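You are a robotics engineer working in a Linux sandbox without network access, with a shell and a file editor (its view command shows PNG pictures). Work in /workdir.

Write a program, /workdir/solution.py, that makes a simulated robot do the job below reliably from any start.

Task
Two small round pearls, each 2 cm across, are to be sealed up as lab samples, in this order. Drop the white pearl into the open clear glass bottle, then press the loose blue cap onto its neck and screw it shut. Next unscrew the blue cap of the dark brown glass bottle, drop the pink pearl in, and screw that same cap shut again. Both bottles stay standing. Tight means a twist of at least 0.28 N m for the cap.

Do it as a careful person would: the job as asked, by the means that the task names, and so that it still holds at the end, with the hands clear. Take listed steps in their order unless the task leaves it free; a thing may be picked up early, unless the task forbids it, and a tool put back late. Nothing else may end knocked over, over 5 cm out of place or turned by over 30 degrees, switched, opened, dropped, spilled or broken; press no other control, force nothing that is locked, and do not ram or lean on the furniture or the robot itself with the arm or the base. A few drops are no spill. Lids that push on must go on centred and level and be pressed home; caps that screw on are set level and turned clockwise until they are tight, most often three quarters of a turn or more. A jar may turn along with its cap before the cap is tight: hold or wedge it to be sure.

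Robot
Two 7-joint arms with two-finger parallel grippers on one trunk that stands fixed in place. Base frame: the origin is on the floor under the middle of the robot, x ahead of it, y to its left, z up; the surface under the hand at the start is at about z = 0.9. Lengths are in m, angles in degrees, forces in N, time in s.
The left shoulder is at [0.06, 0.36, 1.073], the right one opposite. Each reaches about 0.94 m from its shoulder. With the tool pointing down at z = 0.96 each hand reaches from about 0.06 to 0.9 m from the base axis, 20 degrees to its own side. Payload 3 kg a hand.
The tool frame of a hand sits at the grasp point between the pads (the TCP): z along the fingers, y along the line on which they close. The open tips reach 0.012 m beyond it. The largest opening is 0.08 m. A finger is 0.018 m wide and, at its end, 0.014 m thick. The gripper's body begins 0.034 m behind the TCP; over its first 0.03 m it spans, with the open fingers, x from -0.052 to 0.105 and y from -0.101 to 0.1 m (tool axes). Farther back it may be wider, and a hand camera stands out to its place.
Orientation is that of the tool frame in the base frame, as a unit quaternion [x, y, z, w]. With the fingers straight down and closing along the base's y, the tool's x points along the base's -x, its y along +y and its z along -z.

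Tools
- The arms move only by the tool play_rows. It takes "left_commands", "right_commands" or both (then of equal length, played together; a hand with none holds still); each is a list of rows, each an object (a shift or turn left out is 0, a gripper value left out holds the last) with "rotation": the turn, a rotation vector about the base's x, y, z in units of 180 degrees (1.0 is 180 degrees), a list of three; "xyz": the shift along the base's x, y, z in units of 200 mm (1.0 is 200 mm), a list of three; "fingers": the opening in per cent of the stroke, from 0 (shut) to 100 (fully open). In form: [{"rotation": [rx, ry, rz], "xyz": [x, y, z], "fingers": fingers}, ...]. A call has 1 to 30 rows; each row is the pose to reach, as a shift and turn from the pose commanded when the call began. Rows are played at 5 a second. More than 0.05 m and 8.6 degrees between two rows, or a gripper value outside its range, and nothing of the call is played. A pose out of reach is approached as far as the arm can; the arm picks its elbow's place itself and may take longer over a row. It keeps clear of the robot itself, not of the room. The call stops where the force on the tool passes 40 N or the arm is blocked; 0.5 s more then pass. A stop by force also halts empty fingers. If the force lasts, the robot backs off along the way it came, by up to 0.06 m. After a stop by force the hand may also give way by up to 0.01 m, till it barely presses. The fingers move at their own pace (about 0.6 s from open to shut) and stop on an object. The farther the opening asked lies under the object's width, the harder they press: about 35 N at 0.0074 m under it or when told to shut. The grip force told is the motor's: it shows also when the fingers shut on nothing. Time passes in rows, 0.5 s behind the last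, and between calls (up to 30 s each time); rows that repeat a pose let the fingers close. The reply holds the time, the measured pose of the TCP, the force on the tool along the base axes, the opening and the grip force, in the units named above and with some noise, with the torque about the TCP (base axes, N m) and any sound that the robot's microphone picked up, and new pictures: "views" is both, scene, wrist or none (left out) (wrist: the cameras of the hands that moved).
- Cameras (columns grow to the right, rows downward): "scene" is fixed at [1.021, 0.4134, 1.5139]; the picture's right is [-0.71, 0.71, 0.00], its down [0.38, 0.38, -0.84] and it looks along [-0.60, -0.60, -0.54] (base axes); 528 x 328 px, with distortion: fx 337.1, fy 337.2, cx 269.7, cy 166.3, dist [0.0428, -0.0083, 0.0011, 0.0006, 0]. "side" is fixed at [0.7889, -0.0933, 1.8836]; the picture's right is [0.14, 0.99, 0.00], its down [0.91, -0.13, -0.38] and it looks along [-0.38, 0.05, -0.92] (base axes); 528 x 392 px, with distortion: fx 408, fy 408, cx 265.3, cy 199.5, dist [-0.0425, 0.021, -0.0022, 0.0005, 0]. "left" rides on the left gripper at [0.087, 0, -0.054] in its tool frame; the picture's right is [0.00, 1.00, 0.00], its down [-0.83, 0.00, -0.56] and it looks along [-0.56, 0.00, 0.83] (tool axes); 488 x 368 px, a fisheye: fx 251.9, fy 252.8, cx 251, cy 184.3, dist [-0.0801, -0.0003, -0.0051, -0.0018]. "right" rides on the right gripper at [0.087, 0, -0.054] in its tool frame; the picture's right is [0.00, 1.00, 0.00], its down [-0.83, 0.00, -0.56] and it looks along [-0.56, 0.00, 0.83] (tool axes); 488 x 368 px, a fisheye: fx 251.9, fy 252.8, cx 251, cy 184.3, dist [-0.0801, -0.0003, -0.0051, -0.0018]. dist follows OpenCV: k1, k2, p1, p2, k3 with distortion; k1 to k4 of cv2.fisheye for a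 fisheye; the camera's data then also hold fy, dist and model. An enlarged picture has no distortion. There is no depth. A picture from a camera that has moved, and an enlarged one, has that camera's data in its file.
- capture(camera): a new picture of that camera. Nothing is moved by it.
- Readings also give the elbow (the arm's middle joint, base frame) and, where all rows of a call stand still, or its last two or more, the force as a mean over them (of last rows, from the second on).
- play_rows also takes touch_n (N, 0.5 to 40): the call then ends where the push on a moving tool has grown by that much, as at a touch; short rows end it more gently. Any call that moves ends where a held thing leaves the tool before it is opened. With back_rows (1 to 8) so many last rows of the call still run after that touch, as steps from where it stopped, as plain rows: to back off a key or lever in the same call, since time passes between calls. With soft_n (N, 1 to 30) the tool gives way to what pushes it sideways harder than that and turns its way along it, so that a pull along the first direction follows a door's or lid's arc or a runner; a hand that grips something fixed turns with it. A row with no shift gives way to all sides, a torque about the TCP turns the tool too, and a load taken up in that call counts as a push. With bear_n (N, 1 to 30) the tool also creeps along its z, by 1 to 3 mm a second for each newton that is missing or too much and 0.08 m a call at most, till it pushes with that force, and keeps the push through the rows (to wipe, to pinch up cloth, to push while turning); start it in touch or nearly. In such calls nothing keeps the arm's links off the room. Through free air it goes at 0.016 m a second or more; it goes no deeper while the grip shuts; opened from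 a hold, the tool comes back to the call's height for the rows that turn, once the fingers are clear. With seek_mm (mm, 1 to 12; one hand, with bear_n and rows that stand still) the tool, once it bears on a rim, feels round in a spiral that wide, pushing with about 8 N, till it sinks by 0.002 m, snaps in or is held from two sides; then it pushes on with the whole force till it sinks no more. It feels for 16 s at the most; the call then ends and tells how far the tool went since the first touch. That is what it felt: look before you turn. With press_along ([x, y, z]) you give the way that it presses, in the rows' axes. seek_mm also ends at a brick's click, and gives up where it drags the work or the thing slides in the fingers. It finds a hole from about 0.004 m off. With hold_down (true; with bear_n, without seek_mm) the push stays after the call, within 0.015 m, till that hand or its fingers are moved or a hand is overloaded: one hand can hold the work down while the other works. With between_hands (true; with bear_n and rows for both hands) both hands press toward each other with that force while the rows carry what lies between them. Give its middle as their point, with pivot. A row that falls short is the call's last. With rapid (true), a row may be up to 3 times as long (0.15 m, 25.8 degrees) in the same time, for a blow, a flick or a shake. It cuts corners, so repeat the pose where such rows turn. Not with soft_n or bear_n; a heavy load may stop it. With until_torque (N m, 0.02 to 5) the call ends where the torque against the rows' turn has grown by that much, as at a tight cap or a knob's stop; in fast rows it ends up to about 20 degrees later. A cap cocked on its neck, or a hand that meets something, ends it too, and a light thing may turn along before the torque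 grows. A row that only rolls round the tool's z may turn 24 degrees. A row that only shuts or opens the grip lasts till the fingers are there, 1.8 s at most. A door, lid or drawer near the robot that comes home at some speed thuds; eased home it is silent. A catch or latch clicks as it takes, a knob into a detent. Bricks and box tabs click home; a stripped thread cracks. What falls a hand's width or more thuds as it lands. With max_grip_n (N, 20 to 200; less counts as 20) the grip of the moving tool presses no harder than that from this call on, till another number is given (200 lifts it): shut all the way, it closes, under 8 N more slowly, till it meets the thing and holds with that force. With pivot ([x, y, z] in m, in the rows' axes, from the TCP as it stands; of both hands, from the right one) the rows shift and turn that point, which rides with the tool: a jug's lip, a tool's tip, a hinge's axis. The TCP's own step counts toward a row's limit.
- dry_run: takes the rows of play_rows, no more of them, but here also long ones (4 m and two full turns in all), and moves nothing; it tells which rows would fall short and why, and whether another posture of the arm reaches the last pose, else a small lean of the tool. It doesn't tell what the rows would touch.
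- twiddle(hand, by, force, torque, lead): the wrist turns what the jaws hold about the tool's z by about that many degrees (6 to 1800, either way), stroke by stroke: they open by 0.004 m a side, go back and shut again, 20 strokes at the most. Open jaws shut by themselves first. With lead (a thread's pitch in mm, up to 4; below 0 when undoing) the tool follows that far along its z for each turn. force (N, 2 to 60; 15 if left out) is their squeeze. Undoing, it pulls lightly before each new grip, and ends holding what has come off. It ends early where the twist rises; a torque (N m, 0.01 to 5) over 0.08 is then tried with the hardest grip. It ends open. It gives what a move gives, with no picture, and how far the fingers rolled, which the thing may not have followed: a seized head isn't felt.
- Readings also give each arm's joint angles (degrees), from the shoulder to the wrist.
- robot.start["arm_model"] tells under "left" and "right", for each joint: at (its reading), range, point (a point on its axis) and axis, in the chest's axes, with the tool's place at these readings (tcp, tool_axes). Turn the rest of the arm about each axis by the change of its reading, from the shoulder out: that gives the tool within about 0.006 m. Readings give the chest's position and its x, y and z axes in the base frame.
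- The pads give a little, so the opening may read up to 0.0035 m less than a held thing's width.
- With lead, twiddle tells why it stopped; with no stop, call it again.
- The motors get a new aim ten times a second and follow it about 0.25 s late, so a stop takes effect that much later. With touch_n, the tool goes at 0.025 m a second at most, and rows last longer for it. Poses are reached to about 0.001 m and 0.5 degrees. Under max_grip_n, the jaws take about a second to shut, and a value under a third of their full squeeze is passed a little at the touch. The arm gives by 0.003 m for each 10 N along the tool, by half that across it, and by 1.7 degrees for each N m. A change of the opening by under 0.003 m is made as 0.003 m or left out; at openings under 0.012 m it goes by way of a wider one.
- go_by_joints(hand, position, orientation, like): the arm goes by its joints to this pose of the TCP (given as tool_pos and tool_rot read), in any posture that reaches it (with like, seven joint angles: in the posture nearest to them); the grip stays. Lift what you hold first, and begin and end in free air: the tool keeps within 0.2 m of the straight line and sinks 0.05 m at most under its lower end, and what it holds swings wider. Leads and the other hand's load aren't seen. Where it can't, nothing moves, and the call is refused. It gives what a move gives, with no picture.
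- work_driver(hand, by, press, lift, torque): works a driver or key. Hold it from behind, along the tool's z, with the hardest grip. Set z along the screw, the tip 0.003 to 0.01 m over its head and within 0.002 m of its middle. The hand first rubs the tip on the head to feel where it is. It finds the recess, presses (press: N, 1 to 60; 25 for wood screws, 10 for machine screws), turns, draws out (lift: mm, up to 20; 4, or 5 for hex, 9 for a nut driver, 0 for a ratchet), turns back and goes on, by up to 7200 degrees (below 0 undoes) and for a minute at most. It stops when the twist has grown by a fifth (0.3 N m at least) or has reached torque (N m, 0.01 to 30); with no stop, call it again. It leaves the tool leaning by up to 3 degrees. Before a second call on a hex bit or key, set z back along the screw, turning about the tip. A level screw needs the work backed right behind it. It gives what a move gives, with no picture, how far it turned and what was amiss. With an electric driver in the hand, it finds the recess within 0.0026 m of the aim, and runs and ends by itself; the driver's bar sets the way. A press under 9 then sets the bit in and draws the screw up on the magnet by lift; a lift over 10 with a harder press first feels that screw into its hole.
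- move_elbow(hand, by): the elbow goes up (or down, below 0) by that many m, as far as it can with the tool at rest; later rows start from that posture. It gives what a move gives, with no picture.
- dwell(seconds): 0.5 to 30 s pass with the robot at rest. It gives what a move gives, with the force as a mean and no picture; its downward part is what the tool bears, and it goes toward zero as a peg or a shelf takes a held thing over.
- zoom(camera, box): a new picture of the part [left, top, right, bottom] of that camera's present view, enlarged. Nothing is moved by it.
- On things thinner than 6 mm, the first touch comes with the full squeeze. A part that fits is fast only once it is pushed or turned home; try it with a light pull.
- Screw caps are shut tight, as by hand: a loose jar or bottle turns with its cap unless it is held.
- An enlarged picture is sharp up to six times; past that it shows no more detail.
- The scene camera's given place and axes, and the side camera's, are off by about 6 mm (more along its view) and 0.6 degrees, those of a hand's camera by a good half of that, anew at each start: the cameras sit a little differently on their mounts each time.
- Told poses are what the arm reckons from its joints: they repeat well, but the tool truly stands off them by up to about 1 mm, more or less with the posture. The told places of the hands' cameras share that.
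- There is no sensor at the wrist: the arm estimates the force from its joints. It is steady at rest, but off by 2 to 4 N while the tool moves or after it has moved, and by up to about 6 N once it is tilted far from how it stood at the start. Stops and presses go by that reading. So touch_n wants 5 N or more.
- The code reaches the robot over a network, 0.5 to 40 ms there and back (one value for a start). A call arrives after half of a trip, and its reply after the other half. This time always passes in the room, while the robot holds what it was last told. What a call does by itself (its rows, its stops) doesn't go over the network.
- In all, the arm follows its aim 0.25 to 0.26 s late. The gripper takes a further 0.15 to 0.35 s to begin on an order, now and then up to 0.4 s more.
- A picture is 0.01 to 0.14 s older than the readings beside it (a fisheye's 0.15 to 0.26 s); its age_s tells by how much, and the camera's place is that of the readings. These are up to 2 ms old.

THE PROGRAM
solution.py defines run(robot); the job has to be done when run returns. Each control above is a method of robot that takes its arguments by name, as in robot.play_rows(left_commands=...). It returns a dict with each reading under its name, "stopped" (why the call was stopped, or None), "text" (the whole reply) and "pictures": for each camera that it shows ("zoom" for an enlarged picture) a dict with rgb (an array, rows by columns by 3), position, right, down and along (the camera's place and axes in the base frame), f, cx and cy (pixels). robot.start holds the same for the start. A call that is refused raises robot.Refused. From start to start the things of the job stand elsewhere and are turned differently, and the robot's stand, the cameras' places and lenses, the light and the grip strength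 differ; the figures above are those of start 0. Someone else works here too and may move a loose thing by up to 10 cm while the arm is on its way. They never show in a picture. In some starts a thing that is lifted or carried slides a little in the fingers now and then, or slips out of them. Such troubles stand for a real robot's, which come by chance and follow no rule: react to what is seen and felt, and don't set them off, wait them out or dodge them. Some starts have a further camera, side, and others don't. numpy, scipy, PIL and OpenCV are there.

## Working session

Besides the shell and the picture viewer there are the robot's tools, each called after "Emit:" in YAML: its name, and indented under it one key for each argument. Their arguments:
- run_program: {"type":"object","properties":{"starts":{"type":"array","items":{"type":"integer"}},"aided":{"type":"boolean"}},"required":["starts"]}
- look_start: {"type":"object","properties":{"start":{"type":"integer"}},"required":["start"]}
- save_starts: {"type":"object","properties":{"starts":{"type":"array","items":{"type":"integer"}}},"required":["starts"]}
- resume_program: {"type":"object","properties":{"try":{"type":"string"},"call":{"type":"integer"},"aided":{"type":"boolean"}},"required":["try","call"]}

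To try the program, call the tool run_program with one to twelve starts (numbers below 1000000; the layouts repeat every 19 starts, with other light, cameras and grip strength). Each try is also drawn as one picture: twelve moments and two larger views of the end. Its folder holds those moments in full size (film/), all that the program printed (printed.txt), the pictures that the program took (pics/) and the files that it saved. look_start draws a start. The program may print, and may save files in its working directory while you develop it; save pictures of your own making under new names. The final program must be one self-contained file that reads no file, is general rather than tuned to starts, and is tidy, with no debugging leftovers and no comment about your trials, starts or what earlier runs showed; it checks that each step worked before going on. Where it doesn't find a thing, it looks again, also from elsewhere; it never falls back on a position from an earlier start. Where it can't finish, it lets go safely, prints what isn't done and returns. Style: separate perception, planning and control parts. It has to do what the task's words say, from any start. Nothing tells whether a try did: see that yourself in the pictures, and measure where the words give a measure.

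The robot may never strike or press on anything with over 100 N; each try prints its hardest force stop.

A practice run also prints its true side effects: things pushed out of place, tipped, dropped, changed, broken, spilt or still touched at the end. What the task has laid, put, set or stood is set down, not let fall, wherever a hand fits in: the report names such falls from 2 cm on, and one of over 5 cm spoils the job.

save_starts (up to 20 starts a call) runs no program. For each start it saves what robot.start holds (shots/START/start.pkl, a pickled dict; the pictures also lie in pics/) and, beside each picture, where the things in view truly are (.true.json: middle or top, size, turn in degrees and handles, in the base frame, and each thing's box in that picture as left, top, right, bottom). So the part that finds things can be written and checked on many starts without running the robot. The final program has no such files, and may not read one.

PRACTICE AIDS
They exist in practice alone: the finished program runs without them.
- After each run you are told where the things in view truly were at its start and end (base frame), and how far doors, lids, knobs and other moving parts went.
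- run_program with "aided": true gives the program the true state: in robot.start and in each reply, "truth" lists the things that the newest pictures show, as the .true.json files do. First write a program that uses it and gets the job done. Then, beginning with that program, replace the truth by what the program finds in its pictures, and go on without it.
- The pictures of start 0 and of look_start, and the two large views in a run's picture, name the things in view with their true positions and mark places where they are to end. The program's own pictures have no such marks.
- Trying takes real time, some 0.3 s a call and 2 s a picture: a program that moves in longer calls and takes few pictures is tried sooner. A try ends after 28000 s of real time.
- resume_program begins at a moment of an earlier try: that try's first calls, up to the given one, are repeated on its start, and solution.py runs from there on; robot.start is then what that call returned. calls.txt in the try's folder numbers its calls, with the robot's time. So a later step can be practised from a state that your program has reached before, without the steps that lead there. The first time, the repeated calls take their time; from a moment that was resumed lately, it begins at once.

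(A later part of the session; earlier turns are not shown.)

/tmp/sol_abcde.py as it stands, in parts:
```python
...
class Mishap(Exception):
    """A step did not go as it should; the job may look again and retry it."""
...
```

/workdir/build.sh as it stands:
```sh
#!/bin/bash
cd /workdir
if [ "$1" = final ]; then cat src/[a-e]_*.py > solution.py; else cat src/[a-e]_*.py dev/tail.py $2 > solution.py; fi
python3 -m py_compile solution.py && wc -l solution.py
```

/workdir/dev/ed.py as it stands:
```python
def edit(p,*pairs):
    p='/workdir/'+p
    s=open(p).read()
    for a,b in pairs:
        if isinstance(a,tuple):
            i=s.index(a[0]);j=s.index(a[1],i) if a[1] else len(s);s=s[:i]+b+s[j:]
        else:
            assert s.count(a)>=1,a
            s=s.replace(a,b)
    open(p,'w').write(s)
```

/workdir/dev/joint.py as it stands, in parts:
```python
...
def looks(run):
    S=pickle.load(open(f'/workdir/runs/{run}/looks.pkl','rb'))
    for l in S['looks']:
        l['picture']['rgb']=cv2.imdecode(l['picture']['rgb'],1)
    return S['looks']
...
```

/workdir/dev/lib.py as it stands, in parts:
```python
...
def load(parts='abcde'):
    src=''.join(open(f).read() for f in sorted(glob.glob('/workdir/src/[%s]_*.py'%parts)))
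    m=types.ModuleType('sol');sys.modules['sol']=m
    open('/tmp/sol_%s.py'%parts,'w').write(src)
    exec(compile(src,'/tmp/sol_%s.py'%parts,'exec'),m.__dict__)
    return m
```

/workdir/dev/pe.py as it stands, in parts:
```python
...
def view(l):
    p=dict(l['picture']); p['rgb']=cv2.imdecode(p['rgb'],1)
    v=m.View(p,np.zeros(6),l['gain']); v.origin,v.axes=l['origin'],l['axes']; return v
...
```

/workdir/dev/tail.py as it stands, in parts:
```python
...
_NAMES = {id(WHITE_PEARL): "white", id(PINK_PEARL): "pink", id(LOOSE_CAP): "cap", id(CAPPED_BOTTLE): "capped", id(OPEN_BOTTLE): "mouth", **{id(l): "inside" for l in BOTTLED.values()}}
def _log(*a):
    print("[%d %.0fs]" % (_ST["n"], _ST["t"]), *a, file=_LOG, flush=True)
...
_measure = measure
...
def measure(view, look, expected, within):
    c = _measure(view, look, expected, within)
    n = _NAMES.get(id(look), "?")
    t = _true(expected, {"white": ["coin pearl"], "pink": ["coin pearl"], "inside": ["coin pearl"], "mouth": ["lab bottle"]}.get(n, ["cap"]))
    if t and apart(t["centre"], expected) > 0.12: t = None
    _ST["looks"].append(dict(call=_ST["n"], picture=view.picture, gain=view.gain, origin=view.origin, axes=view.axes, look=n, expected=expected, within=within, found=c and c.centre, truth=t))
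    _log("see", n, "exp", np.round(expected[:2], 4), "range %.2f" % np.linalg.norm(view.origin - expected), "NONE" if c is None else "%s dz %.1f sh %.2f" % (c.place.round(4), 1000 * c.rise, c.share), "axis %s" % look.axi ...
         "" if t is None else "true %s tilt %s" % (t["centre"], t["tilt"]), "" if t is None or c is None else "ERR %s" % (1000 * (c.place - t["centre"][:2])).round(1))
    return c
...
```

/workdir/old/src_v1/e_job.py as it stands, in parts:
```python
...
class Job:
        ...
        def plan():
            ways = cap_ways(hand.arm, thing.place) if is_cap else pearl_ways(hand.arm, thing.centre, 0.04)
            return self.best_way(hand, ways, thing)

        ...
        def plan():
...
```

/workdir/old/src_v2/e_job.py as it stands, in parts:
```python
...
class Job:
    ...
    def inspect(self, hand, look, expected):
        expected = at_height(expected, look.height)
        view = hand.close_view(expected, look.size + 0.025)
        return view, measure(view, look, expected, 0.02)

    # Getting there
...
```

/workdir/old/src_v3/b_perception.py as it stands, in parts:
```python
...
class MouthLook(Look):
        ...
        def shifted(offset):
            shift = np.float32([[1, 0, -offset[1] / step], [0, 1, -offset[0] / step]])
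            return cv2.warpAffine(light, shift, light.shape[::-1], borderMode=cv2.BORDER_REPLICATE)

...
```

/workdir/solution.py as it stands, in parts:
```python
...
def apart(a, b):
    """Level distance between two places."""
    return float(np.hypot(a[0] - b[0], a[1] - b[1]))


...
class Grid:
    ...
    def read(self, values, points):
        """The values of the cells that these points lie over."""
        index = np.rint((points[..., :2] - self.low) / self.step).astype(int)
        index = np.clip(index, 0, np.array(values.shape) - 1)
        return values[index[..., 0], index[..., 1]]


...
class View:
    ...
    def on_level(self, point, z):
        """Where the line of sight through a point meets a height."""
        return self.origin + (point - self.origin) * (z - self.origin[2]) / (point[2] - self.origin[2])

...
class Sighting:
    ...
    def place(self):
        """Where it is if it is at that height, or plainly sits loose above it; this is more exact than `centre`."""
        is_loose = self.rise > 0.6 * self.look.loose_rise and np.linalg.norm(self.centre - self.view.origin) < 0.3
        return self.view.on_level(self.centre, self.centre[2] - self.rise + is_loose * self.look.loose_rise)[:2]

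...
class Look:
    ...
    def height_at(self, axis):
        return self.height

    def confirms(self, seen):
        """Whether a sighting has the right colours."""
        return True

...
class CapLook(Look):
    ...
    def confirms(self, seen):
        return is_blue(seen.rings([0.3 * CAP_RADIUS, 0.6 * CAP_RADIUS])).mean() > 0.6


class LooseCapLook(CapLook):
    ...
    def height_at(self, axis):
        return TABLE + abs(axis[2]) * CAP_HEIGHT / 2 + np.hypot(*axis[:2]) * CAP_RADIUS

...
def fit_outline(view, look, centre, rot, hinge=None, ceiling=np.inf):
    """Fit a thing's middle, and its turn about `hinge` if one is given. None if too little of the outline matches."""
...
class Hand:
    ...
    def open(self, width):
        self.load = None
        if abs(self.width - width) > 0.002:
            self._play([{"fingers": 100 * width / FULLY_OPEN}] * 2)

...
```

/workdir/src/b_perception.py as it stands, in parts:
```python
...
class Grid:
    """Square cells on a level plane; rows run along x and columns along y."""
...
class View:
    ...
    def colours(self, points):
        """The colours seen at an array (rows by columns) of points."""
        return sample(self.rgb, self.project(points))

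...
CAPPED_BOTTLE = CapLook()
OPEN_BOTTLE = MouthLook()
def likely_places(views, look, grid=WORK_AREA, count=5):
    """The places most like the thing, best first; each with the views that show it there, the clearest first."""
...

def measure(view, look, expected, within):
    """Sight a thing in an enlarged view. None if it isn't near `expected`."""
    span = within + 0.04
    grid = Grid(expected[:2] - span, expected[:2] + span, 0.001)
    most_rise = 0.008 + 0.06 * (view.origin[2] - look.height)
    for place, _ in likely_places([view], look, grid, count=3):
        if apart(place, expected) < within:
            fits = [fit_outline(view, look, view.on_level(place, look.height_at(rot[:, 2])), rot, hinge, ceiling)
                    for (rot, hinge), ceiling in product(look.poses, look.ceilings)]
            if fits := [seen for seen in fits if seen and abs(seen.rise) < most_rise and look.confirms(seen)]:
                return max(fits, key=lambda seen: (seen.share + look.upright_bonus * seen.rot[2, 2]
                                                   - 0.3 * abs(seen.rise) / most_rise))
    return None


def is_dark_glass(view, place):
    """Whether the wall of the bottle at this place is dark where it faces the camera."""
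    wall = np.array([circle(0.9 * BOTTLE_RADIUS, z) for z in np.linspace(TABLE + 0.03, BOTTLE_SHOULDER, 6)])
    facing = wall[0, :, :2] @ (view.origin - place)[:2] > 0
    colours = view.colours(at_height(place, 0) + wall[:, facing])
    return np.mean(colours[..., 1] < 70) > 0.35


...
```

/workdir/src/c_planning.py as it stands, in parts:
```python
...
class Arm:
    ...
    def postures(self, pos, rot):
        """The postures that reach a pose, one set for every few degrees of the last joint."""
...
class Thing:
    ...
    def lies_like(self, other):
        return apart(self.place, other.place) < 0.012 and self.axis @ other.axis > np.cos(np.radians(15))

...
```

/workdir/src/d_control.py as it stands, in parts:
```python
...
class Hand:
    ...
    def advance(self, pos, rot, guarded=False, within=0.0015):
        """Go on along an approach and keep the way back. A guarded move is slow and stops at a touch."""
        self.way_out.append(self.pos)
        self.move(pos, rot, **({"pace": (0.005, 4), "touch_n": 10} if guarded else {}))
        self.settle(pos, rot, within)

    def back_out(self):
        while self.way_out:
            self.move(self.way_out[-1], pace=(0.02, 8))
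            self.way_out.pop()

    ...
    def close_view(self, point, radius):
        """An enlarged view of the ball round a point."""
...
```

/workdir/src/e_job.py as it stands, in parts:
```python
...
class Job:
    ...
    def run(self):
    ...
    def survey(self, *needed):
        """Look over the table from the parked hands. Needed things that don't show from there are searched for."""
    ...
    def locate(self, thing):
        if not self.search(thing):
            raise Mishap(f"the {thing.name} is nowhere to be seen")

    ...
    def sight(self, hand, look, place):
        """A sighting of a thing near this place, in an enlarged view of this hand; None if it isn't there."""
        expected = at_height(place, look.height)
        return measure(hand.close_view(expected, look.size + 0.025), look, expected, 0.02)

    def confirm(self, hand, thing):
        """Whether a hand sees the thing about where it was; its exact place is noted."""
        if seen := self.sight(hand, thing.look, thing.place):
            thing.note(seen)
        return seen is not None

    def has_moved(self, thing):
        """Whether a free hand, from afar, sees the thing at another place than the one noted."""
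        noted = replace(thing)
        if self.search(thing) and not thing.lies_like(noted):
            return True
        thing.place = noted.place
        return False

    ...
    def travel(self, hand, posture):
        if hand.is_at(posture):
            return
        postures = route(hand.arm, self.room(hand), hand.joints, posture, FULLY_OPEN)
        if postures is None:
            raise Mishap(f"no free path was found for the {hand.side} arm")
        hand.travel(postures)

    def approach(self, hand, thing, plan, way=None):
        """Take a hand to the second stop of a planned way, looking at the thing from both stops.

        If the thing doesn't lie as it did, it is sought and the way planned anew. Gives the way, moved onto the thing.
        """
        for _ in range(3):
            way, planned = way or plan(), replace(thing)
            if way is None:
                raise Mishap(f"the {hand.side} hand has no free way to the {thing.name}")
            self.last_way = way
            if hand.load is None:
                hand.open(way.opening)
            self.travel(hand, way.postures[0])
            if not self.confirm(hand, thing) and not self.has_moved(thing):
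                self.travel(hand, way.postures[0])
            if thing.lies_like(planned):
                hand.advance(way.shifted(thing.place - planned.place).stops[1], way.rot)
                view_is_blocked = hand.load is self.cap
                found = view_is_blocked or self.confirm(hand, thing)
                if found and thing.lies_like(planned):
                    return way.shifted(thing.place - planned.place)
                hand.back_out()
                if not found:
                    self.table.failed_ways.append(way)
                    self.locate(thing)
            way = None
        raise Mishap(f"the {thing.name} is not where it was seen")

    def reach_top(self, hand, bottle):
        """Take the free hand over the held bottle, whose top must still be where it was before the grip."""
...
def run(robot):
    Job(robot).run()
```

```bash
cd /workdir; cat > dev/direct.py <<'EOF'
import sys,glob,pickle,cv2,numpy as np,collections
sys.path.insert(0,'/workdir'); sys.path.insert(0,'/workdir/dev')
import solution as m
from pe import view
from itertools import product
from multiprocessing import Pool
LK={'white':m.WHITE_PEARL,'pink':m.PINK_PEARL,'cap':m.LOOSE_CAP,'capped':m.CAPPED_BOTTLE,'mouth':m.OPEN_BOTTLE}
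def direct(v,look,place):
    most_rise = 0.008 + 0.06 * (v.origin[2] - look.height)
    fits=[m.fit_outline(v,look,v.on_level(place,look.height_at(rot[:,2])),rot,h,c) for (rot,h),c in product(look.poses,look.ceilings)]
    fits=[s for s in fits if s and abs(s.rise)<most_rise and look.confirms(s)]
    return max(fits,key=lambda s:s.share+look.upright_bonus*s.rot[2,2],default=None)
def one(f):
    out=[];done=set();n=collections.Counter()
    for l in pickle.load(open(f,'rb'))['looks']:
        if l['look'] not in LK or l['found'] is not None: continue
        key=(l['look'],tuple(l['origin'].round(2)),tuple(l['expected'].round(2)))
        if key in done: continue
        done.add(key)
        v=view(l); look=LK[l['look']]; t=l['truth']
        there=t is not None and m.apart(t['centre'],l['expected'])<0.02
        n[l['look'],bool(there)]+=1
        s=direct(v,look,l['expected'])
        if s or there: out.append('%s %d %s r%.2f there %s %s'%(f.split('/')[-2],l['call'],l['look'],np.linalg.norm(v.origin-l['expected']),there,s and '%s sh %.2f up %.1f'%(s.place.round(3),s.share,s.rot[2,2])))
    return n,out
if __name__=='__main__':
  with Pool(4) as p:
    R=p.map(one,[f for g in sys.argv[1:] for f in sorted(glob.glob('/workdir/runs/%s*/looks.pkl'%g))])
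  print(sum((r[0] for r in R),collections.Counter()))
  for r in R:
    for o in r[1]: print(o)
EOF
python3 dev/direct.py 036 037 038 039 041 042 043 044 045 047 | cut -c1-260
```

```text
Counter({('white', False): 945, ('pink', False): 114, ('mouth', True): 31, ('mouth', False): 29, ('capped', False): 15, ('white', True): 14, ('cap', False): 10, ('pink', True): 6, ('capped', True): 1})
036_start148 115 mouth r0.58 there True None
036_start148 122 mouth r0.32 there True None
036_start148 130 capped r0.27 there True None
036_start148 135 mouth r0.49 there True None
036_start148 365 mouth r0.70 there True [0.578 0.194] sh 0.69 up 1.0
036_start148 370 mouth r0.41 there True [0.576 0.192] sh 0.64 up 1.0
036_start148 380 mouth r0.60 there True None
036_start148 397 mouth r0.18 there True None
036_start43 561 mouth r0.56 there True None
039_start201 399 mouth r0.64 there True [0.605 0.11 ] sh 0.76 up 1.0
039_start204 119 mouth r0.18 there True None
039_start205 336 mouth r0.70 there True [0.576 0.196] sh 0.81 up 1.0
039_start205 341 mouth r0.41 there True [0.575 0.192] sh 0.74 up 1.0
039_start205 351 mouth r0.60 there True None
041_start25 49 mouth r0.13 there True [ 0.53  -0.065] sh 0.62 up 1.0
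041_start25 79 mouth r0.13 there True [ 0.53  -0.066] sh 0.65 up 1.0
042_start209 357 mouth r0.62 there True [0.547 0.092] sh 0.76 up 1.0
042_start210 390 mouth r0.66 there True [0.546 0.145] sh 0.76 up 1.0
042_start214 125 white r0.53 there True [ 0.609 -0.295] sh 0.89 up 0.0
042_start214 131 white r0.59 there True None
042_start214 142 white r0.46 there True [ 0.608 -0.294] sh 1.00 up 0.0
042_start214 161 white r0.41 there True [ 0.608 -0.293] sh 1.00 up 0.0
042_start214 179 white r0.40 there True [ 0.61  -0.293] sh 1.00 up 0.0
042_start214 309 white r0.53 there True [ 0.609 -0.295] sh 0.92 up 0.0
042_start214 358 white r0.41 there True [ 0.607 -0.293] sh 1.00 up 0.0
042_start214 554 white r0.41 there True [ 0.608 -0.293] sh 1.00 up 0.0
042_start214 913 white r0.87 there True None
042_start215 394 mouth r0.69 there True None
042_start217 319 mouth r0.70 there True [0.572 0.187] sh 0.71 up 1.0
042_start217 324 mouth r0.41 there True [0.572 0.184] sh 0.58 up 1.0
042_start217 334 mouth r0.59 there True None
042_start218 54 white r0.62 there True [0.518 0.019] sh 1.00 up 1.0
042_start218 82 white r0.61 there True None
042_start220 379 mouth r0.65 there True [0.603 0.107] sh 0.78 up 1.0
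043_start41 119 white r0.40 there True None
043_start49 149 pink r0.84 there True None
043_start55 138 pink r0.43 there True [0.765 0.329] sh 1.00 up 1.0
044_start214 257 mouth r0.19 there True None
045_start214 13 white r0.53 there True None
045_start214 32 white r0.14 there True None
047_start224 119 mouth r0.59 there True [0.539 0.056] sh 0.76 up 1.0
047_start225 340 mouth r0.64 there True [ 0.686 -0.051] sh 0.81 up 1.0
047_start227 356 mouth r0.63 there True [0.639 0.075] sh 0.75 up 1.0
047_start228 338 mouth r0.61 there True [0.547 0.089] sh 0.76 up 1.0
047_start229 11 pink r0.68 there True [0.744 0.057] sh 0.74 up 1.0
047_start229 314 mouth r0.12 there True [0.543 0.147] sh 0.76 up 1.0
047_start229 364 mouth r0.66 there True [0.542 0.151] sh 0.75 up 1.0
047_start229 369 mouth r0.37 there True [0.543 0.149] sh 0.62 up 1.0
047_start229 379 mouth r0.57 there True None
047_start232 295 pink r0.15 there True [0.886 0.032] sh 1.00 up 1.0
047_start232 304 pink r0.15 there True [0.886 0.032] sh 1.00 up 1.0
047_start232 327 pink r0.15 there True [0.885 0.033] sh 1.00 up 1.0
```

```bash
cd /workdir/dev; cat > /tmp/e1.py <<'EOF'
from ed import edit
edit('src/b_perception.py',
(('def measure(view, look, expected, within):','def is_dark_glass'),
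'''def fit_at(view, look, place):
    """The best fit among a thing's poses, begun at a place. None if none has the right height and colours."""
    most_rise = 0.008 + 0.06 * (view.origin[2] - look.height)
    fits = [fit_outline(view, look, view.on_level(place, look.height_at(rot[:, 2])), rot, hinge, ceiling)
            for (rot, hinge), ceiling in product(look.poses, look.ceilings)]
    return max((seen for seen in fits if seen and abs(seen.rise) < most_rise and look.confirms(seen)), default=None,
               key=lambda seen: seen.share + look.upright_bonus * seen.rot[2, 2] - 0.3 * abs(seen.rise) / most_rise)


def measure(view, look, expected, within):
    """Sight a thing in an enlarged view, at the likely places near `expected`. None if it is at none of them."""
    span = within + 0.04
    likely = likely_places([view], look, Grid(expected[:2] - span, expected[:2] + span, 0.001), count=3)
    fits = (fit_at(view, look, place) for place, _ in likely if apart(place, expected) < within)
    return next(filter(None, fits), None)


'''))
edit('src/e_job.py',
('''        return measure(hand.close_view(expected, look.size + 0.025), look, expected, 0.02)
''','''        view = hand.close_view(expected, look.size + 0.025)
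        return measure(view, look, expected, 0.02) or fit_at(view, look, expected)
'''),
(('''        If the thing doesn't lie as it did, it is sought''','''        raise Mishap(f"the {thing.name} is not where it was seen")

    def reach_top'''),
'''        If the thing doesn't lie as it did, it is sought and the way planned anew. If it then proves only to be hard
        to see from the second stop, the look from the first has to do. Gives the way, moved onto the thing.
        """
        hard_to_see = False
        for _ in range(3):
            way, planned = way or plan(), replace(thing)
            if way is None:
                raise Mishap(f"the {hand.side} hand has no free way to the {thing.name}")
            self.last_way = way
            if hand.load is None:
                hand.open(way.opening)
            self.travel(hand, way.postures[0])
            seen_first = self.confirm(hand, thing)
            if not seen_first and not self.has_moved(thing):
                self.travel(hand, way.postures[0])
            if thing.lies_like(planned):
                hand.advance(way.shifted(thing.place - planned.place).stops[1], way.rot)
                view_is_blocked = hand.load is self.cap
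                found = view_is_blocked or self.confirm(hand, thing) or (hard_to_see and seen_first)
                if found and thing.lies_like(planned):
                    return way.shifted(thing.place - planned.place)
                hand.back_out()
                if not found:
                    self.table.failed_ways.append(way)
                    self.locate(thing)
                    hard_to_see = thing.lies_like(planned)
            way = None
'''))
edit('dev/tail.py',
('''    c = _measure(view, look, expected, within)
    n = _NAMES.get(id(look), "?")
''','''    c = _measure(view, look, expected, within)
    n = _NAMES.get(id(look), "?")
    if c is None and n != "inside":
        c = fit_at(view, look, expected)
        if c: _log("direct")
'''))
EOF
PYTHONPATH=. python3 /tmp/e1.py; cd ..; awk 'length>120' src/*.py
cat > dev/x_res.py <<'EOF'
def _main(robot):
    job=Job(robot)
    job.white.on_table=False; job.clear.look=CAPPED_BOTTLE; job.brown.look=OPEN_BOTTLE
    for h,m in zip(job.hands,[[-1.4,-3.3,1.4,-0.33,0.06,0.01], [-1.1,-0.5,6.1,0.23,0.06,0.02]]): h.mount=np.r_[np.array(m[:3])/1000,np.radians(m[3:])]
    steps=job.steps()
    job.steps=lambda:[("prep",lambda:job.survey(job.clear,job.brown,job.pink))]+steps[4:]
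    job.run()
EOF
./build.sh dev dev/x_res.py; sed -n '310,314p' runs/047_start232/calls.txt; grep '>> calibrate' runs/047_start232/log.txt
```

```text
1910 solution.py
310 437.6 s play_rows
311 440.2 s go_by_joints
312 442.8 s go_by_joints
313 443.8 s dwell
314 443.8 s capture
[11 5s] >> calibrate left
[30 30s] >> calibrate right
```

Emit:
resume_program:
  try: "047_start232"
  call: 312
  aided: true

```text
start 232: the program ran to its end; ended at 677 s after 174 calls; force stops 0; side effects: none; picture: runs/048_start232/film.png
truly, at the start (base frame, m): coin pearl middle [0.599, -0.108, 0.906], turned 122.0 degrees; lab bottle top [0.572, 0.087, 0.905], turned -51.0 degrees; lab bottle middle [0.572, 0.087, 0.968], turned -51.0 degrees; lab bottle middle [0.62, 0.343, 0.968], turned 110.0 degrees; coin pearl middle [0.873, 0.126, 0.906], turned -68.0 degrees; lab bottle top [0.62, 0.343, 0.905], turned 110.0 degrees; cap middle [0.62, 0.343, 1.029], turned 110.0 degrees; cap middle [0.71, -0.17, 0.913], turned 90.0 degrees; resin pendant middle [0.84, -0.14, 0.902], turned 90.0 degrees; resin bear keyring middle [0.832, -0.26, 0.915], turned 83.0 degrees
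truly, at the end (base frame, m): coin pearl middle [0.572, 0.089, 0.911], turned 153.0 degrees; lab bottle top [0.572, 0.087, 0.905], turned -51.0 degrees; lab bottle middle [0.572, 0.087, 0.968], turned -51.0 degrees; lab bottle middle [0.619, 0.343, 0.968], turned 109.0 degrees; coin pearl middle [0.612, 0.36, 0.911], turned 169.0 degrees; lab bottle top [0.619, 0.343, 0.905], turned 109.0 degrees; cap middle [0.619, 0.343, 1.029], turned -173.0 degrees; cap middle [0.572, 0.087, 1.029], turned 108.0 degrees
truly, parts that move: round-nose pliers moving handle turns from 0 (shut) to 30 (open) degrees: 5 at the start, 5 to 5 on the way, 5 at the end; flat-nose pliers moving handle turns from 0 (shut) to 30 (open) degrees: 5 at the start, 5 to 5 on the way, 5 at the end; eyelet press lever turns from 0 (shut) to 65 (open) degrees: -0 at the start, -0 to -0 on the way, -0 at the end; resin curing lamp power switch turns from -26 (shut) to 26 (open) degrees: -26 at the start, -26 to -26 on the way, -26 at the end; resin curing lamp start key slides from 0 (shut) to 3 (open) mm: -0 at the start, -0 to -0 on the way, -0 at the end; hot foil press lever turns from 0 (shut) to 65 (open) degrees: -0 at the start, -0 to -0 on the way, -0 at the end
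Both pearls are sealed in their bottles.
calls 172 robot time 677.4 real 615
```

```bash
cd /workdir; for s in 221 224; do echo == $s; grep 'PRINT\|>> carry\|>> pick\|>> put_down\|>> peek\|STOP' runs/047_start$s/log.txt | cut -c1-170; done; grep -h '<< tighten' runs/047*/log.txt runs/048*/log.txt | awk '{print $5}' | sort | uniq -c; cat runs/047_start221/printed.txt | tail -5
```

```text
== 221
[60 55s] >> pick right white pearl
[82 102s] >> peek right clear bottle white pearl
[107 143s] >> pick right cap
[132 183s] pl r [0.5472, -0.2267, 1.0394] yaw 172.9 F [0.6, -0.5, 0.6] Tz 0.21 0.14 w 0.0469 g 18.2 in [ 0 -1  6] t0 y-177   {'until_torque': 0.35}  STOP stopped in row 9
[201 271s] pl r [0.547, -0.2271, 1.0398] yaw 172.5 F [-1.7, 0.0, 0.9] Tz 0.48 0.07 w 0.0459 g 28.5 in [ 0  0 11] t0 y162   {'until_torque': 0.35}  STOP stopped in row 9 (
[295 410s] >> put_down left
[300 445s] pl l [0.6307, 0.3097, 0.92] yaw -60.0 F [0.1, -1.7, 0.9] Tz 0.06 0.01 w 0.0457 g 17.9 in [1 0 7] t1 y-163   {'touch_n': 7}  STOP stopped in row 18 (left hand):
[320 468s] >> pick left pink pearl
[332 494s] pl l [0.8136, 0.3977, 1.1162] yaw -14.9 F [1.3, -2.2, 0.9] Tz -0.05 0.21 w 0.0112 g 0.1    thud STOP stopped in row 9 (left hand): the held thing left the tool
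[332 494s] PRINT Trying to drop the pink pearl into the brown bottle: the pink pearl slipped out of the left hand.
[344 503s] >> pick left pink pearl
[356 532s] pl l [0.8126, 0.3964, 1.0149] yaw -44.6 F [1.3, -1.0, -1.3] Tz 0.01 0.13 w 0.0099 g 0.0     STOP stopped in row 4 (left hand): the held thing left the tool; th
[356 532s] PRINT Trying to drop the pink pearl into the brown bottle: the pink pearl slipped out of the left hand.
[368 543s] >> pick left pink pearl
[391 581s] >> peek left brown bottle pink pearl
[418 620s] >> pick left cap
[454 681s] pl l [0.612, 0.1444, 1.0397] yaw -73.4 F [0.3, -0.5, 0.9] Tz -0.01 -0.16 w 0.0462 g 18.4 in [0 0 8] t0 y-82   {'until_torque': 0.35}  STOP stopped in row 7 (le
[515 752s] pl l [0.6117, 0.1442, 1.0394] yaw -103.4 F [-0.6, -0.1, 0.9] Tz -0.28 0.14 w 0.0462 g 27.9 in [ 0  0 10] t0 y16   {'until_torque': 0.35}  STOP stopped in row 1
[537 778s] PRINT Both pearls are sealed in their bottles.
== 224
[60 58s] >> pick right white pearl
[96 117s] >> peek right clear bottle white pearl
[132 164s] >> pick right cap
[144 182s] pl r [0.7104, -0.1707, 1.0401] yaw 30.0 F [0.0, -1.4, 0.0] Tz 0.0 0.15 w 0.037 g 0.0     STOP stopped in row 4 (right hand): the held thing left the tool; the 
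[144 182s] PRINT Trying to screw the loose cap onto the clear bottle: the cap slipped out of the right hand.
[162 199s] >> pick right cap
[173 222s] >> put_down right
[190 250s] >> pick right cap
[204 277s] >> put_down right
[209 293s] pl r [0.6618, -0.0561, 0.923] yaw -74.9 F [-1.4, -0.2, 3.1] Tz 0.01 0.07 w 0.0458 g 17.4 in [1 0 7] t20 y175   {'touch_n': 7}  STOP stopped in row 19 (right ha
[245 342s] >> pick right cap
[270 378s] pl r [0.5383, 0.0538, 1.0392] yaw -170.5 F [-0.4, -1.0, -0.3] Tz -0.21 0.01 w 0.047 g 19.2 in [ 0 -1  6] t0 y-155   {'until_torque': 0.35}  STOP stopped in row
[331 445s] pl r [0.5377, 0.0533, 1.0402] yaw -140.8 F [-1.1, 0.2, -0.6] Tz -0.1 -0.09 w 0.0456 g 18.5 in [1 0 9] t0 y-10   {'until_torque': 0.35}  STOP stopped in row 3 (
[388 500s] pl r [0.5377, 0.0537, 1.0398] yaw -169.7 F [-1.8, -0.3, 0.6] Tz 0.03 -0.25 w 0.0458 g 30.1 in [ 0  0 11] t0 y177   {'until_torque': 0.35}  STOP stopped in row 
[476 635s] >> put_down right
[501 670s] >> pick left pink pearl
[523 704s] >> peek left brown bottle pink pearl
[547 740s] >> pick right cap
[558 756s] pl r [0.6904, -0.02, 1.0342] yaw 30.3 F [-1.6, -1.1, 1.0] Tz -0.34 0.1 w 0.037 g 0.0     STOP stopped in row 4 (right hand): the held thing left the tool; the 
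[558 756s] PRINT Trying to screw the brown bottle shut again: the cap slipped out of the right hand.
[587 801s] >> pick right cap
[614 837s] pl r [0.5757, 0.1899, 1.0394] yaw 154.3 F [-0.4, 0.1, -0.2] Tz -0.51 -0.05 w 0.047 g 18.9 in [-1 -1  6] t0 y-66   {'until_torque': 0.35}  STOP stopped in row 4
[675 907s] pl r [0.5758, 0.1892, 1.0393] yaw 105.3 F [-0.2, -0.7, 0.4] Tz -0.35 -0.12 w 0.0459 g 18.2 in [-2  0  9] t0 y25   {'until_torque': 0.35}  STOP stopped in row 1
[732 964s] pl r [0.5763, 0.1892, 1.0401] yaw 162.9 F [-0.7, 1.5, 0.8] Tz -0.15 -0.29 w 0.0458 g 27.5 in [-1  0 11] t0 y-116   {'until_torque': 0.35}  STOP stopped in row 
[759 996s] PRINT Both pearls are sealed in their bottles.
     24 True
Trying to drop the pink pearl into the brown bottle: the pink pearl slipped out of the left hand.
Trying to drop the pink pearl into the brown bottle: the pink pearl slipped out of the left hand.
Both pearls are sealed in their bottles.
calls 537 robot time 778.5 real 1749
```

```bash
cd /workdir; ./build.sh final; rm -rf old/src_v10; cp -r src old/src_v10; cp solution.py old/final_v10.py; grep -n 'truth\|open(\"\|pickle\|_log' solution.py; python3 - <<'EOF'
import ast,re
s=open('/workdir/solution.py').read(); t=ast.parse(s)
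names=set()
for n in ast.walk(t):
    if isinstance(n,(ast.FunctionDef,ast.ClassDef)): names.add(n.name)
    if isinstance(n,ast.Name) and isinstance(n.ctx,ast.Store): names.add(n.id)
    if isinstance(n,ast.alias): names.add(n.asname or n.name)
print([n for n in names if len(re.findall(r'\b%s\b'%re.escape(n),s))<2])
EOF
```

```text
1797 solution.py
[]grep: warning: stray \ before "
```

Emit:
run_program:
  starts: [1017,1018,1019,1020,1021,1022,1023,1024,1025,1026,1027,1028]

```text
start 1017: the program ran to its end; ended at 709 s after 497 calls; force stops 0; side effects: none; picture: runs/049_start1017/film.png
truly, at the start (base frame, m): coin pearl middle [0.61, -0.231, 0.906], turned -158.0 degrees; lab bottle top [0.545, -0.161, 0.905], turned -90.0 degrees; lab bottle middle [0.545, -0.161, 0.968], turned -90.0 degrees; lab bottle middle [0.567, 0.27, 0.968], turned 93.0 degrees; coin pearl middle [0.868, 0.167, 0.906], turned -150.0 degrees; lab bottle top [0.567, 0.27, 0.905], turned 93.0 degrees; cap middle [0.567, 0.27, 1.029], turned 93.0 degrees
truly, at the end (base frame, m): coin pearl middle [0.56, -0.162, 0.915], turned -176.0 degrees; lab bottle top [0.546, -0.161, 0.905], turned -91.0 degrees; lab bottle middle [0.546, -0.161, 0.968], turned -91.0 degrees; lab bottle middle [0.566, 0.27, 0.968], turned 92.0 degrees; coin pearl middle [0.565, 0.275, 0.911], turned -16.0 degrees; lab bottle top [0.566, 0.27, 0.905], turned 92.0 degrees; cap middle [0.566, 0.27, 1.029], turned 171.0 degrees; cap middle [0.546, -0.161, 1.029], turned -43.0 degrees
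truly, parts that move: flat-nose pliers moving handle turns from 0 (shut) to 30 (open) degrees: 5 at the start, 5 to 5 on the way, 5 at the end; round-nose pliers moving handle turns from 0 (shut) to 30 (open) degrees: 5 at the start, 5 to 5 on the way, 5 at the end; bead scale tare key slides from 0 (shut) to 3 (open) mm: -0 at the start, -0 to -0 on the way, -0 at the end
Both pearls are sealed in their bottles.

start 1018: the program ran to its end; ended at 614 s after 393 calls; force stops 0; side effects: none; picture: runs/049_start1018/film.png
truly, at the start (base frame, m): coin pearl middle [0.601, -0.006, 0.906], turned -175.0 degrees; lab bottle top [0.714, -0.072, 0.905], turned 77.0 degrees; lab bottle middle [0.714, -0.072, 0.968], turned 77.0 degrees; lab bottle middle [0.604, 0.107, 0.968], turned 117.0 degrees; coin pearl middle [0.822, 0.38, 0.906], turned 70.0 degrees; cap middle [0.604, 0.107, 1.029], turned 117.0 degrees
truly, at the end (base frame, m): coin pearl middle [0.712, -0.071, 0.911], turned 109.0 degrees; lab bottle top [0.713, -0.073, 0.905], turned 77.0 degrees; lab bottle middle [0.713, -0.073, 0.968], turned 77.0 degrees; lab bottle middle [0.603, 0.108, 0.968], turned 117.0 degrees; coin pearl middle [0.61, 0.109, 0.915], turned -50.0 degrees; lab bottle top [0.603, 0.108, 0.905], turned 117.0 degrees; cap middle [0.603, 0.108, 1.029], turned -151.0 degrees
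truly, parts that move: flat-nose pliers moving handle turns from 0 (shut) to 30 (open) degrees: 5 at the start, 5 to 5 on the way, 5 at the end; round-nose pliers moving handle turns from 0 (shut) to 30 (open) degrees: 5 at the start, 5 to 5 on the way, 5 at the end
Both pearls are sealed in their bottles.

start 1019: the program ran to its end; ended at 658 s after 401 calls; force stops 0; side effects: none; picture: runs/049_start1019/film.png
truly, at the start (base frame, m): coin pearl middle [0.572, -0.054, 0.906], turned 172.0 degrees; lab bottle top [0.547, -0.226, 0.905], turned 134.0 degrees; lab bottle middle [0.547, -0.226, 0.968], turned 134.0 degrees; lab bottle middle [0.611, 0.144, 0.968], turned 8.0 degrees; coin pearl middle [0.852, 0.401, 0.906], turned 149.0 degrees; lab bottle top [0.611, 0.144, 0.905], turned 8.0 degrees; cap middle [0.611, 0.144, 1.029], turned 8.0 degrees; cap middle [0.71, -0.17, 0.913], turned 90.0 degrees
truly, at the end (base frame, m): coin pearl middle [0.548, -0.235, 0.915], turned -178.0 degrees; lab bottle top [0.546, -0.225, 0.905], turned 133.0 degrees; lab bottle middle [0.546, -0.225, 0.968], turned 133.0 degrees; lab bottle middle [0.613, 0.146, 0.968], turned 9.0 degrees; coin pearl middle [0.612, 0.146, 0.911], turned 135.0 degrees; lab bottle top [0.613, 0.146, 0.905], turned 9.0 degrees; cap middle [0.546, -0.225, 1.029], turned -172.0 degrees; cap middle [0.613, 0.146, 1.029], turned 10.0 degrees
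truly, parts that move: flat-nose pliers moving handle turns from 0 (shut) to 30 (open) degrees: 5 at the start, 5 to 5 on the way, 5 at the end; round-nose pliers moving handle turns from 0 (shut) to 30 (open) degrees: 5 at the start, 5 to 5 on the way, 5 at the end
Both pearls are sealed in their bottles.

start 1020: the program ran to its end; ended at 606 s after 392 calls; force stops 0; side effects: none; picture: runs/049_start1020/film.png
truly, at the start (base frame, m): coin pearl middle [0.551, -0.151, 0.906], turned 161.0 degrees; lab bottle top [0.55, -0.3, 0.905], turned 157.0 degrees; lab bottle middle [0.55, -0.3, 0.968], turned 157.0 degrees; lab bottle middle [0.622, -0.019, 0.968], turned 161.0 degrees; coin pearl middle [0.751, 0.354, 0.906], turned 70.0 degrees; lab bottle top [0.622, -0.019, 0.905], turned 161.0 degrees; cap middle [0.622, -0.019, 1.029], turned 161.0 degrees; cap middle [0.71, -0.27, 0.913], turned 90.0 degrees
truly, at the end (base frame, m): coin pearl middle [0.55, -0.3, 0.911], turned 131.0 degrees; lab bottle top [0.55, -0.3, 0.905], turned 157.0 degrees; lab bottle middle [0.55, -0.3, 0.968], turned 157.0 degrees; lab bottle middle [0.621, -0.019, 0.968], turned 160.0 degrees; coin pearl middle [0.621, -0.019, 0.911], turned 24.0 degrees; lab bottle top [0.621, -0.019, 0.905], turned 160.0 degrees; cap middle [0.55, -0.3, 1.029], turned -157.0 degrees
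truly, parts that move: flat-nose pliers moving handle turns from 0 (shut) to 30 (open) degrees: 5 at the start, 5 to 5 on the way, 5 at the end; round-nose pliers moving handle turns from 0 (shut) to 30 (open) degrees: 5 at the start, 5 to 5 on the way, 5 at the end
Both pearls are sealed in their bottles.

start 1021: the program ran to its end; ended at 599 s after 390 calls; force stops 0; side effects: none; picture: runs/049_start1021/film.png
truly, at the start (base frame, m): coin pearl middle [0.672, -0.088, 0.906], turned -34.0 degrees; lab bottle top [0.542, -0.091, 0.905], turned 65.0 degrees; lab bottle middle [0.542, -0.091, 0.968], turned 65.0 degrees; lab bottle middle [0.539, 0.218, 0.968], turned 5.0 degrees; coin pearl middle [0.826, 0.34, 0.906], turned -92.0 degrees; lab bottle top [0.539, 0.218, 0.905], turned 5.0 degrees; cap middle [0.539, 0.218, 1.029], turned 5.0 degrees
truly, at the end (base frame, m): coin pearl middle [0.545, -0.09, 0.911], turned -155.0 degrees; lab bottle top [0.544, -0.089, 0.905], turned 64.0 degrees; lab bottle middle [0.544, -0.089, 0.968], turned 64.0 degrees; lab bottle middle [0.539, 0.218, 0.968], turned 3.0 degrees; coin pearl middle [0.539, 0.217, 0.911], turned -167.0 degrees; lab bottle top [0.539, 0.218, 0.905], turned 3.0 degrees; cap middle [0.539, 0.218, 1.029], turned 89.0 degrees; cap middle [0.544, -0.089, 1.029], turned 82.0 degrees
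truly, parts that move: round-nose pliers moving handle turns from 0 (shut) to 30 (open) degrees: 5 at the start, 5 to 5 on the way, 5 at the end; flat-nose pliers moving handle turns from 0 (shut) to 30 (open) degrees: 5 at the start, 5 to 5 on the way, 5 at the end; hot foil press lever turns from 0 (shut) to 65 (open) degrees: -0 at the start, -0 to -0 on the way, -0 at the end
Both pearls are sealed in their bottles.

start 1022: the program ran to its end; ended at 616 s after 403 calls; force stops 0; side effects: none; picture: runs/049_start1022/film.png
truly, at the start (base frame, m): coin pearl middle [0.621, -0.111, 0.906], turned 65.0 degrees; lab bottle top [0.538, 0.055, 0.905], turned -116.0 degrees; lab bottle middle [0.538, 0.055, 0.968], turned -116.0 degrees; lab bottle middle [0.577, 0.192, 0.968], turned -126.0 degrees; coin pearl middle [0.743, 0.52, 0.906], turned 143.0 degrees; cap middle [0.577, 0.192, 1.029], turned -126.0 degrees; cap middle [0.71, -0.17, 0.913], turned 90.0 degrees
truly, at the end (base frame, m): coin pearl middle [0.549, 0.057, 0.915], turned 76.0 degrees; lab bottle top [0.538, 0.056, 0.905], turned -117.0 degrees; lab bottle middle [0.538, 0.056, 0.968], turned -117.0 degrees; lab bottle middle [0.576, 0.192, 0.968], turned -128.0 degrees; coin pearl middle [0.575, 0.201, 0.915], turned -46.0 degrees; cap middle [0.576, 0.192, 1.029], turned -33.0 degrees
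truly, parts that move: flat-nose pliers moving handle turns from 0 (shut) to 30 (open) degrees: 5 at the start, 5 to 5 on the way, 5 at the end; round-nose pliers moving handle turns from 0 (shut) to 30 (open) degrees: 5 at the start, 5 to 5 on the way, 5 at the end; hot foil press lever turns from 0 (shut) to 65 (open) degrees: -0 at the start, -0 to -0 on the way, -0 at the end
Both pearls are sealed in their bottles.

start 1023: the program ran to its end; ended at 634 s after 500 calls; force stops 0; side effects: lab bottle/cap on the floor; picture: runs/049_start1023/film.png
truly, at the start (base frame, m): coin pearl middle [0.543, -0.166, 0.906], turned -113.0 degrees; lab bottle top [0.623, 0.063, 0.905], turned -99.0 degrees; lab bottle middle [0.623, 0.063, 0.968], turned -99.0 degrees; lab bottle middle [0.687, -0.048, 0.968], turned 96.0 degrees; coin pearl middle [0.857, 0.392, 0.906], turned 134.0 degrees; cap middle [0.687, -0.048, 1.029], turned 96.0 degrees; cap middle [0.71, -0.17, 0.913], turned 90.0 degrees
truly, at the end (base frame, m): coin pearl middle [0.624, 0.063, 0.911], turned -98.0 degrees; lab bottle top [0.623, 0.063, 0.905], turned -100.0 degrees; lab bottle middle [0.623, 0.063, 0.968], turned -100.0 degrees; lab bottle middle [0.687, -0.048, 0.968], turned 96.0 degrees; coin pearl middle [0.687, -0.049, 0.911], turned 49.0 degrees; lab bottle top [0.687, -0.048, 0.905], turned 96.0 degrees
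truly, parts that move: flat-nose pliers moving handle turns from 0 (shut) to 30 (open) degrees: 5 at the start, 5 to 5 on the way, 5 at the end; round-nose pliers moving handle turns from 0 (shut) to 30 (open) degrees: 5 at the start, 5 to 5 on the way, 5 at the end; bead scale tare key slides from 0 (shut) to 3 (open) mm: -0 at the start, -0 to -0 on the way, -0 at the end
Trying to screw the brown bottle shut again: the cap slipped out of the left hand.
Trying to screw the brown bottle shut again: the cap is nowhere to be seen.
Trying to screw the brown bottle shut again: neither hand gets at the cap.
Trying to screw the brown bottle shut again: neither hand gets at the cap.
Trying to screw the brown bottle shut again: neither hand gets at the cap.
Trying to screw the brown bottle shut again: neither hand gets at the cap.
Trying to screw the brown bottle shut again: neither hand gets at the cap.
Trying to screw the brown bottle shut again: neither hand gets at the cap.
Trying to screw the brown bottle shut again: neither hand gets at the cap.
Trying to screw the brown bottle shut again: neither hand gets at the cap.
Not done: screw the brown bottle shut again; put back the bottles that had to be moved.

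start 1024: the program ran to its end; ended at 646 s after 413 calls; force stops 0; side effects: none; picture: runs/049_start1024/film.png
truly, at the start (base frame, m): coin pearl middle [0.566, -0.138, 0.906], turned 156.0 degrees; lab bottle top [0.581, -0.261, 0.905], turned -112.0 degrees; lab bottle middle [0.581, -0.261, 0.968], turned -112.0 degrees; lab bottle middle [0.575, 0.213, 0.968], turned -102.0 degrees; coin pearl middle [0.764, 0.327, 0.906], turned 114.0 degrees; lab bottle top [0.575, 0.213, 0.905], turned -102.0 degrees; cap middle [0.575, 0.213, 1.029], turned -102.0 degrees; cap middle [0.71, -0.22, 0.913], turned 90.0 degrees
truly, at the end (base frame, m): coin pearl middle [0.581, -0.261, 0.911], turned 154.0 degrees; lab bottle top [0.581, -0.26, 0.905], turned -113.0 degrees; lab bottle middle [0.581, -0.26, 0.968], turned -113.0 degrees; lab bottle middle [0.573, 0.213, 0.968], turned -103.0 degrees; coin pearl middle [0.574, 0.213, 0.911], turned 173.0 degrees; lab bottle top [0.573, 0.213, 0.905], turned -103.0 degrees; cap middle [0.581, -0.26, 1.029], turned 10.0 degrees; cap middle [0.573, 0.213, 1.029], turned -100.0 degrees
truly, parts that move: round-nose pliers moving handle turns from 0 (shut) to 30 (open) degrees: 5 at the start, 5 to 5 on the way, 5 at the end; flat-nose pliers moving handle turns from 0 (shut) to 30 (open) degrees: 5 at the start, 5 to 5 on the way, 5 at the end
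Both pearls are sealed in their bottles.

start 1025: the program ran to its end; ended at 757 s after 475 calls; force stops 0; side effects: none; picture: runs/049_start1025/film.png
truly, at the start (base frame, m): coin pearl middle [0.719, -0.27, 0.906], turned -6.0 degrees; lab bottle middle [0.742, -0.034, 0.968], turned -137.0 degrees; lab bottle middle [0.639, 0.076, 0.968], turned 76.0 degrees; coin pearl middle [0.8, 0.485, 0.906], turned 116.0 degrees; cap middle [0.639, 0.076, 1.029], turned 76.0 degrees
truly, at the end (base frame, m): coin pearl middle [0.742, -0.035, 0.911], turned 117.0 degrees; lab bottle top [0.742, -0.036, 0.905], turned -137.0 degrees; lab bottle middle [0.742, -0.036, 0.968], turned -137.0 degrees; lab bottle middle [0.64, 0.075, 0.968], turned 70.0 degrees; coin pearl middle [0.648, 0.068, 0.911], turned 3.0 degrees; lab bottle top [0.64, 0.075, 0.905], turned 70.0 degrees
truly, parts that move: flat-nose pliers moving handle turns from 0 (shut) to 30 (open) degrees: 5 at the start, 5 to 5 on the way, 5 at the end; round-nose pliers moving handle turns from 0 (shut) to 30 (open) degrees: 5 at the start, 5 to 5 on the way, 5 at the end
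Both pearls are sealed in their bottles.

start 1026: the program ran to its end; ended at 600 s after 393 calls; force stops 0; side effects: none; picture: runs/049_start1026/film.png
truly, at the start (base frame, m): coin pearl middle [0.678, -0.248, 0.906], turned -150.0 degrees; lab bottle top [0.639, -0.084, 0.905], turned 58.0 degrees; lab bottle middle [0.639, -0.084, 0.968], turned 58.0 degrees; lab bottle middle [0.545, 0.092, 0.968], turned 141.0 degrees; coin pearl middle [0.747, 0.054, 0.906], turned 135.0 degrees; lab bottle top [0.545, 0.092, 0.905], turned 141.0 degrees; cap middle [0.545, 0.092, 1.029], turned 141.0 degrees; cap middle [0.71, -0.17, 0.913], turned 90.0 degrees
truly, at the end (base frame, m): coin pearl middle [0.64, -0.082, 0.911], turned 179.0 degrees; lab bottle top [0.639, -0.083, 0.905], turned 57.0 degrees; lab bottle middle [0.639, -0.083, 0.968], turned 57.0 degrees; lab bottle middle [0.544, 0.093, 0.968], turned 140.0 degrees; coin pearl middle [0.544, 0.091, 0.911], turned 149.0 degrees; lab bottle top [0.544, 0.093, 0.905], turned 140.0 degrees; cap middle [0.544, 0.093, 1.029], turned -126.0 degrees
truly, parts that move: flat-nose pliers moving handle turns from 0 (shut) to 30 (open) degrees: 5 at the start, 5 to 5 on the way, 5 at the end; round-nose pliers moving handle turns from 0 (shut) to 30 (open) degrees: 5 at the start, 5 to 5 on the way, 5 at the end
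Both pearls are sealed in their bottles.

start 1027: the program ran to its end; ended at 1299 s after 864 calls; force stops 0; side effects: none; picture: runs/049_start1027/film.png
truly, at the start (base frame, m): coin pearl middle [0.552, -0.287, 0.906], turned -86.0 degrees; lab bottle top [0.658, 0.087, 0.905], turned -159.0 degrees; lab bottle middle [0.658, 0.087, 0.968], turned -159.0 degrees; lab bottle middle [0.544, 0.147, 0.968], turned -94.0 degrees; coin pearl middle [0.745, 0.06, 0.906], turned -13.0 degrees; lab bottle top [0.544, 0.147, 0.905], turned -94.0 degrees; cap middle [0.544, 0.147, 1.029], turned -94.0 degrees; round-nose pliers middle [0.809, 0.21, 0.905], turned -175.0 degrees; cap middle [0.71, -0.27, 0.913], turned 90.0 degrees; round-nose pliers moving handle middle [0.831, 0.185, 0.905], turned to 5.0 degrees (shut 0.0, open 30.0)
truly, at the end (base frame, m): coin pearl middle [0.661, 0.084, 0.911], turned -44.0 degrees; lab bottle top [0.663, 0.084, 0.905], turned -160.0 degrees; lab bottle middle [0.663, 0.084, 0.968], turned -160.0 degrees; lab bottle middle [0.544, 0.148, 0.968], turned -92.0 degrees; coin pearl middle [0.544, 0.148, 0.911], turned 123.0 degrees; lab bottle top [0.544, 0.148, 0.905], turned -92.0 degrees; cap middle [0.544, 0.148, 1.029], turned -79.0 degrees
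truly, parts that move: round-nose pliers moving handle turns from 0 (shut) to 30 (open) degrees: 5 at the start, 5 to 5 on the way, 5 at the end; flat-nose pliers moving handle turns from 0 (shut) to 30 (open) degrees: 5 at the start, 5 to 5 on the way, 5 at the end
Trying to drop the white pearl into the clear bottle: the white pearl slipped out of the right hand.
Trying to screw the loose cap onto the clear bottle: the cap slipped out of the right hand.
Trying to screw the loose cap onto the clear bottle: the cap slipped out of the right hand.
Trying to screw the loose cap onto the clear bottle: the cap slipped out of the right hand.
Trying to screw the loose cap onto the clear bottle: neither hand gets at the cap.
Trying to screw the loose cap onto the clear bottle: the cap slipped out of the right hand.
Trying to screw the loose cap onto the clear bottle: the cap slipped out of the right hand.
Both pearls are sealed in their bottles.

start 1028: the program ran to its end; ended at 617 s after 411 calls; force stops 0; side effects: none; picture: runs/049_start1028/film.png
truly, at the start (base frame, m): coin pearl middle [0.626, -0.377, 0.906], turned -141.0 degrees; lab bottle top [0.585, -0.212, 0.905], turned 98.0 degrees; lab bottle middle [0.585, -0.212, 0.968], turned 98.0 degrees; lab bottle middle [0.608, -0.009, 0.968], turned -160.0 degrees; coin pearl middle [0.798, 0.313, 0.906], turned -51.0 degrees; cap middle [0.608, -0.009, 1.029], turned -160.0 degrees
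truly, at the end (base frame, m): coin pearl middle [0.604, -0.317, 0.915], turned -118.0 degrees; lab bottle top [0.587, -0.312, 0.905], turned 97.0 degrees; lab bottle middle [0.587, -0.312, 0.968], turned 97.0 degrees; lab bottle middle [0.609, -0.008, 0.968], turned -156.0 degrees; coin pearl middle [0.61, -0.008, 0.911], turned -78.0 degrees; lab bottle top [0.609, -0.008, 0.905], turned -156.0 degrees; cap middle [0.587, -0.312, 1.029], turned 16.0 degrees
truly, parts that move: flat-nose pliers moving handle turns from 0 (shut) to 30 (open) degrees: 5 at the start, 5 to 5 on the way, 5 at the end; round-nose pliers moving handle turns from 0 (shut) to 30 (open) degrees: 5 at the start, 5 to 5 on the way, 5 at the end
Trying to find the things and check the hand cameras: the clear bottle is not where it was seen.
Both pearls are sealed in their bottles.
```

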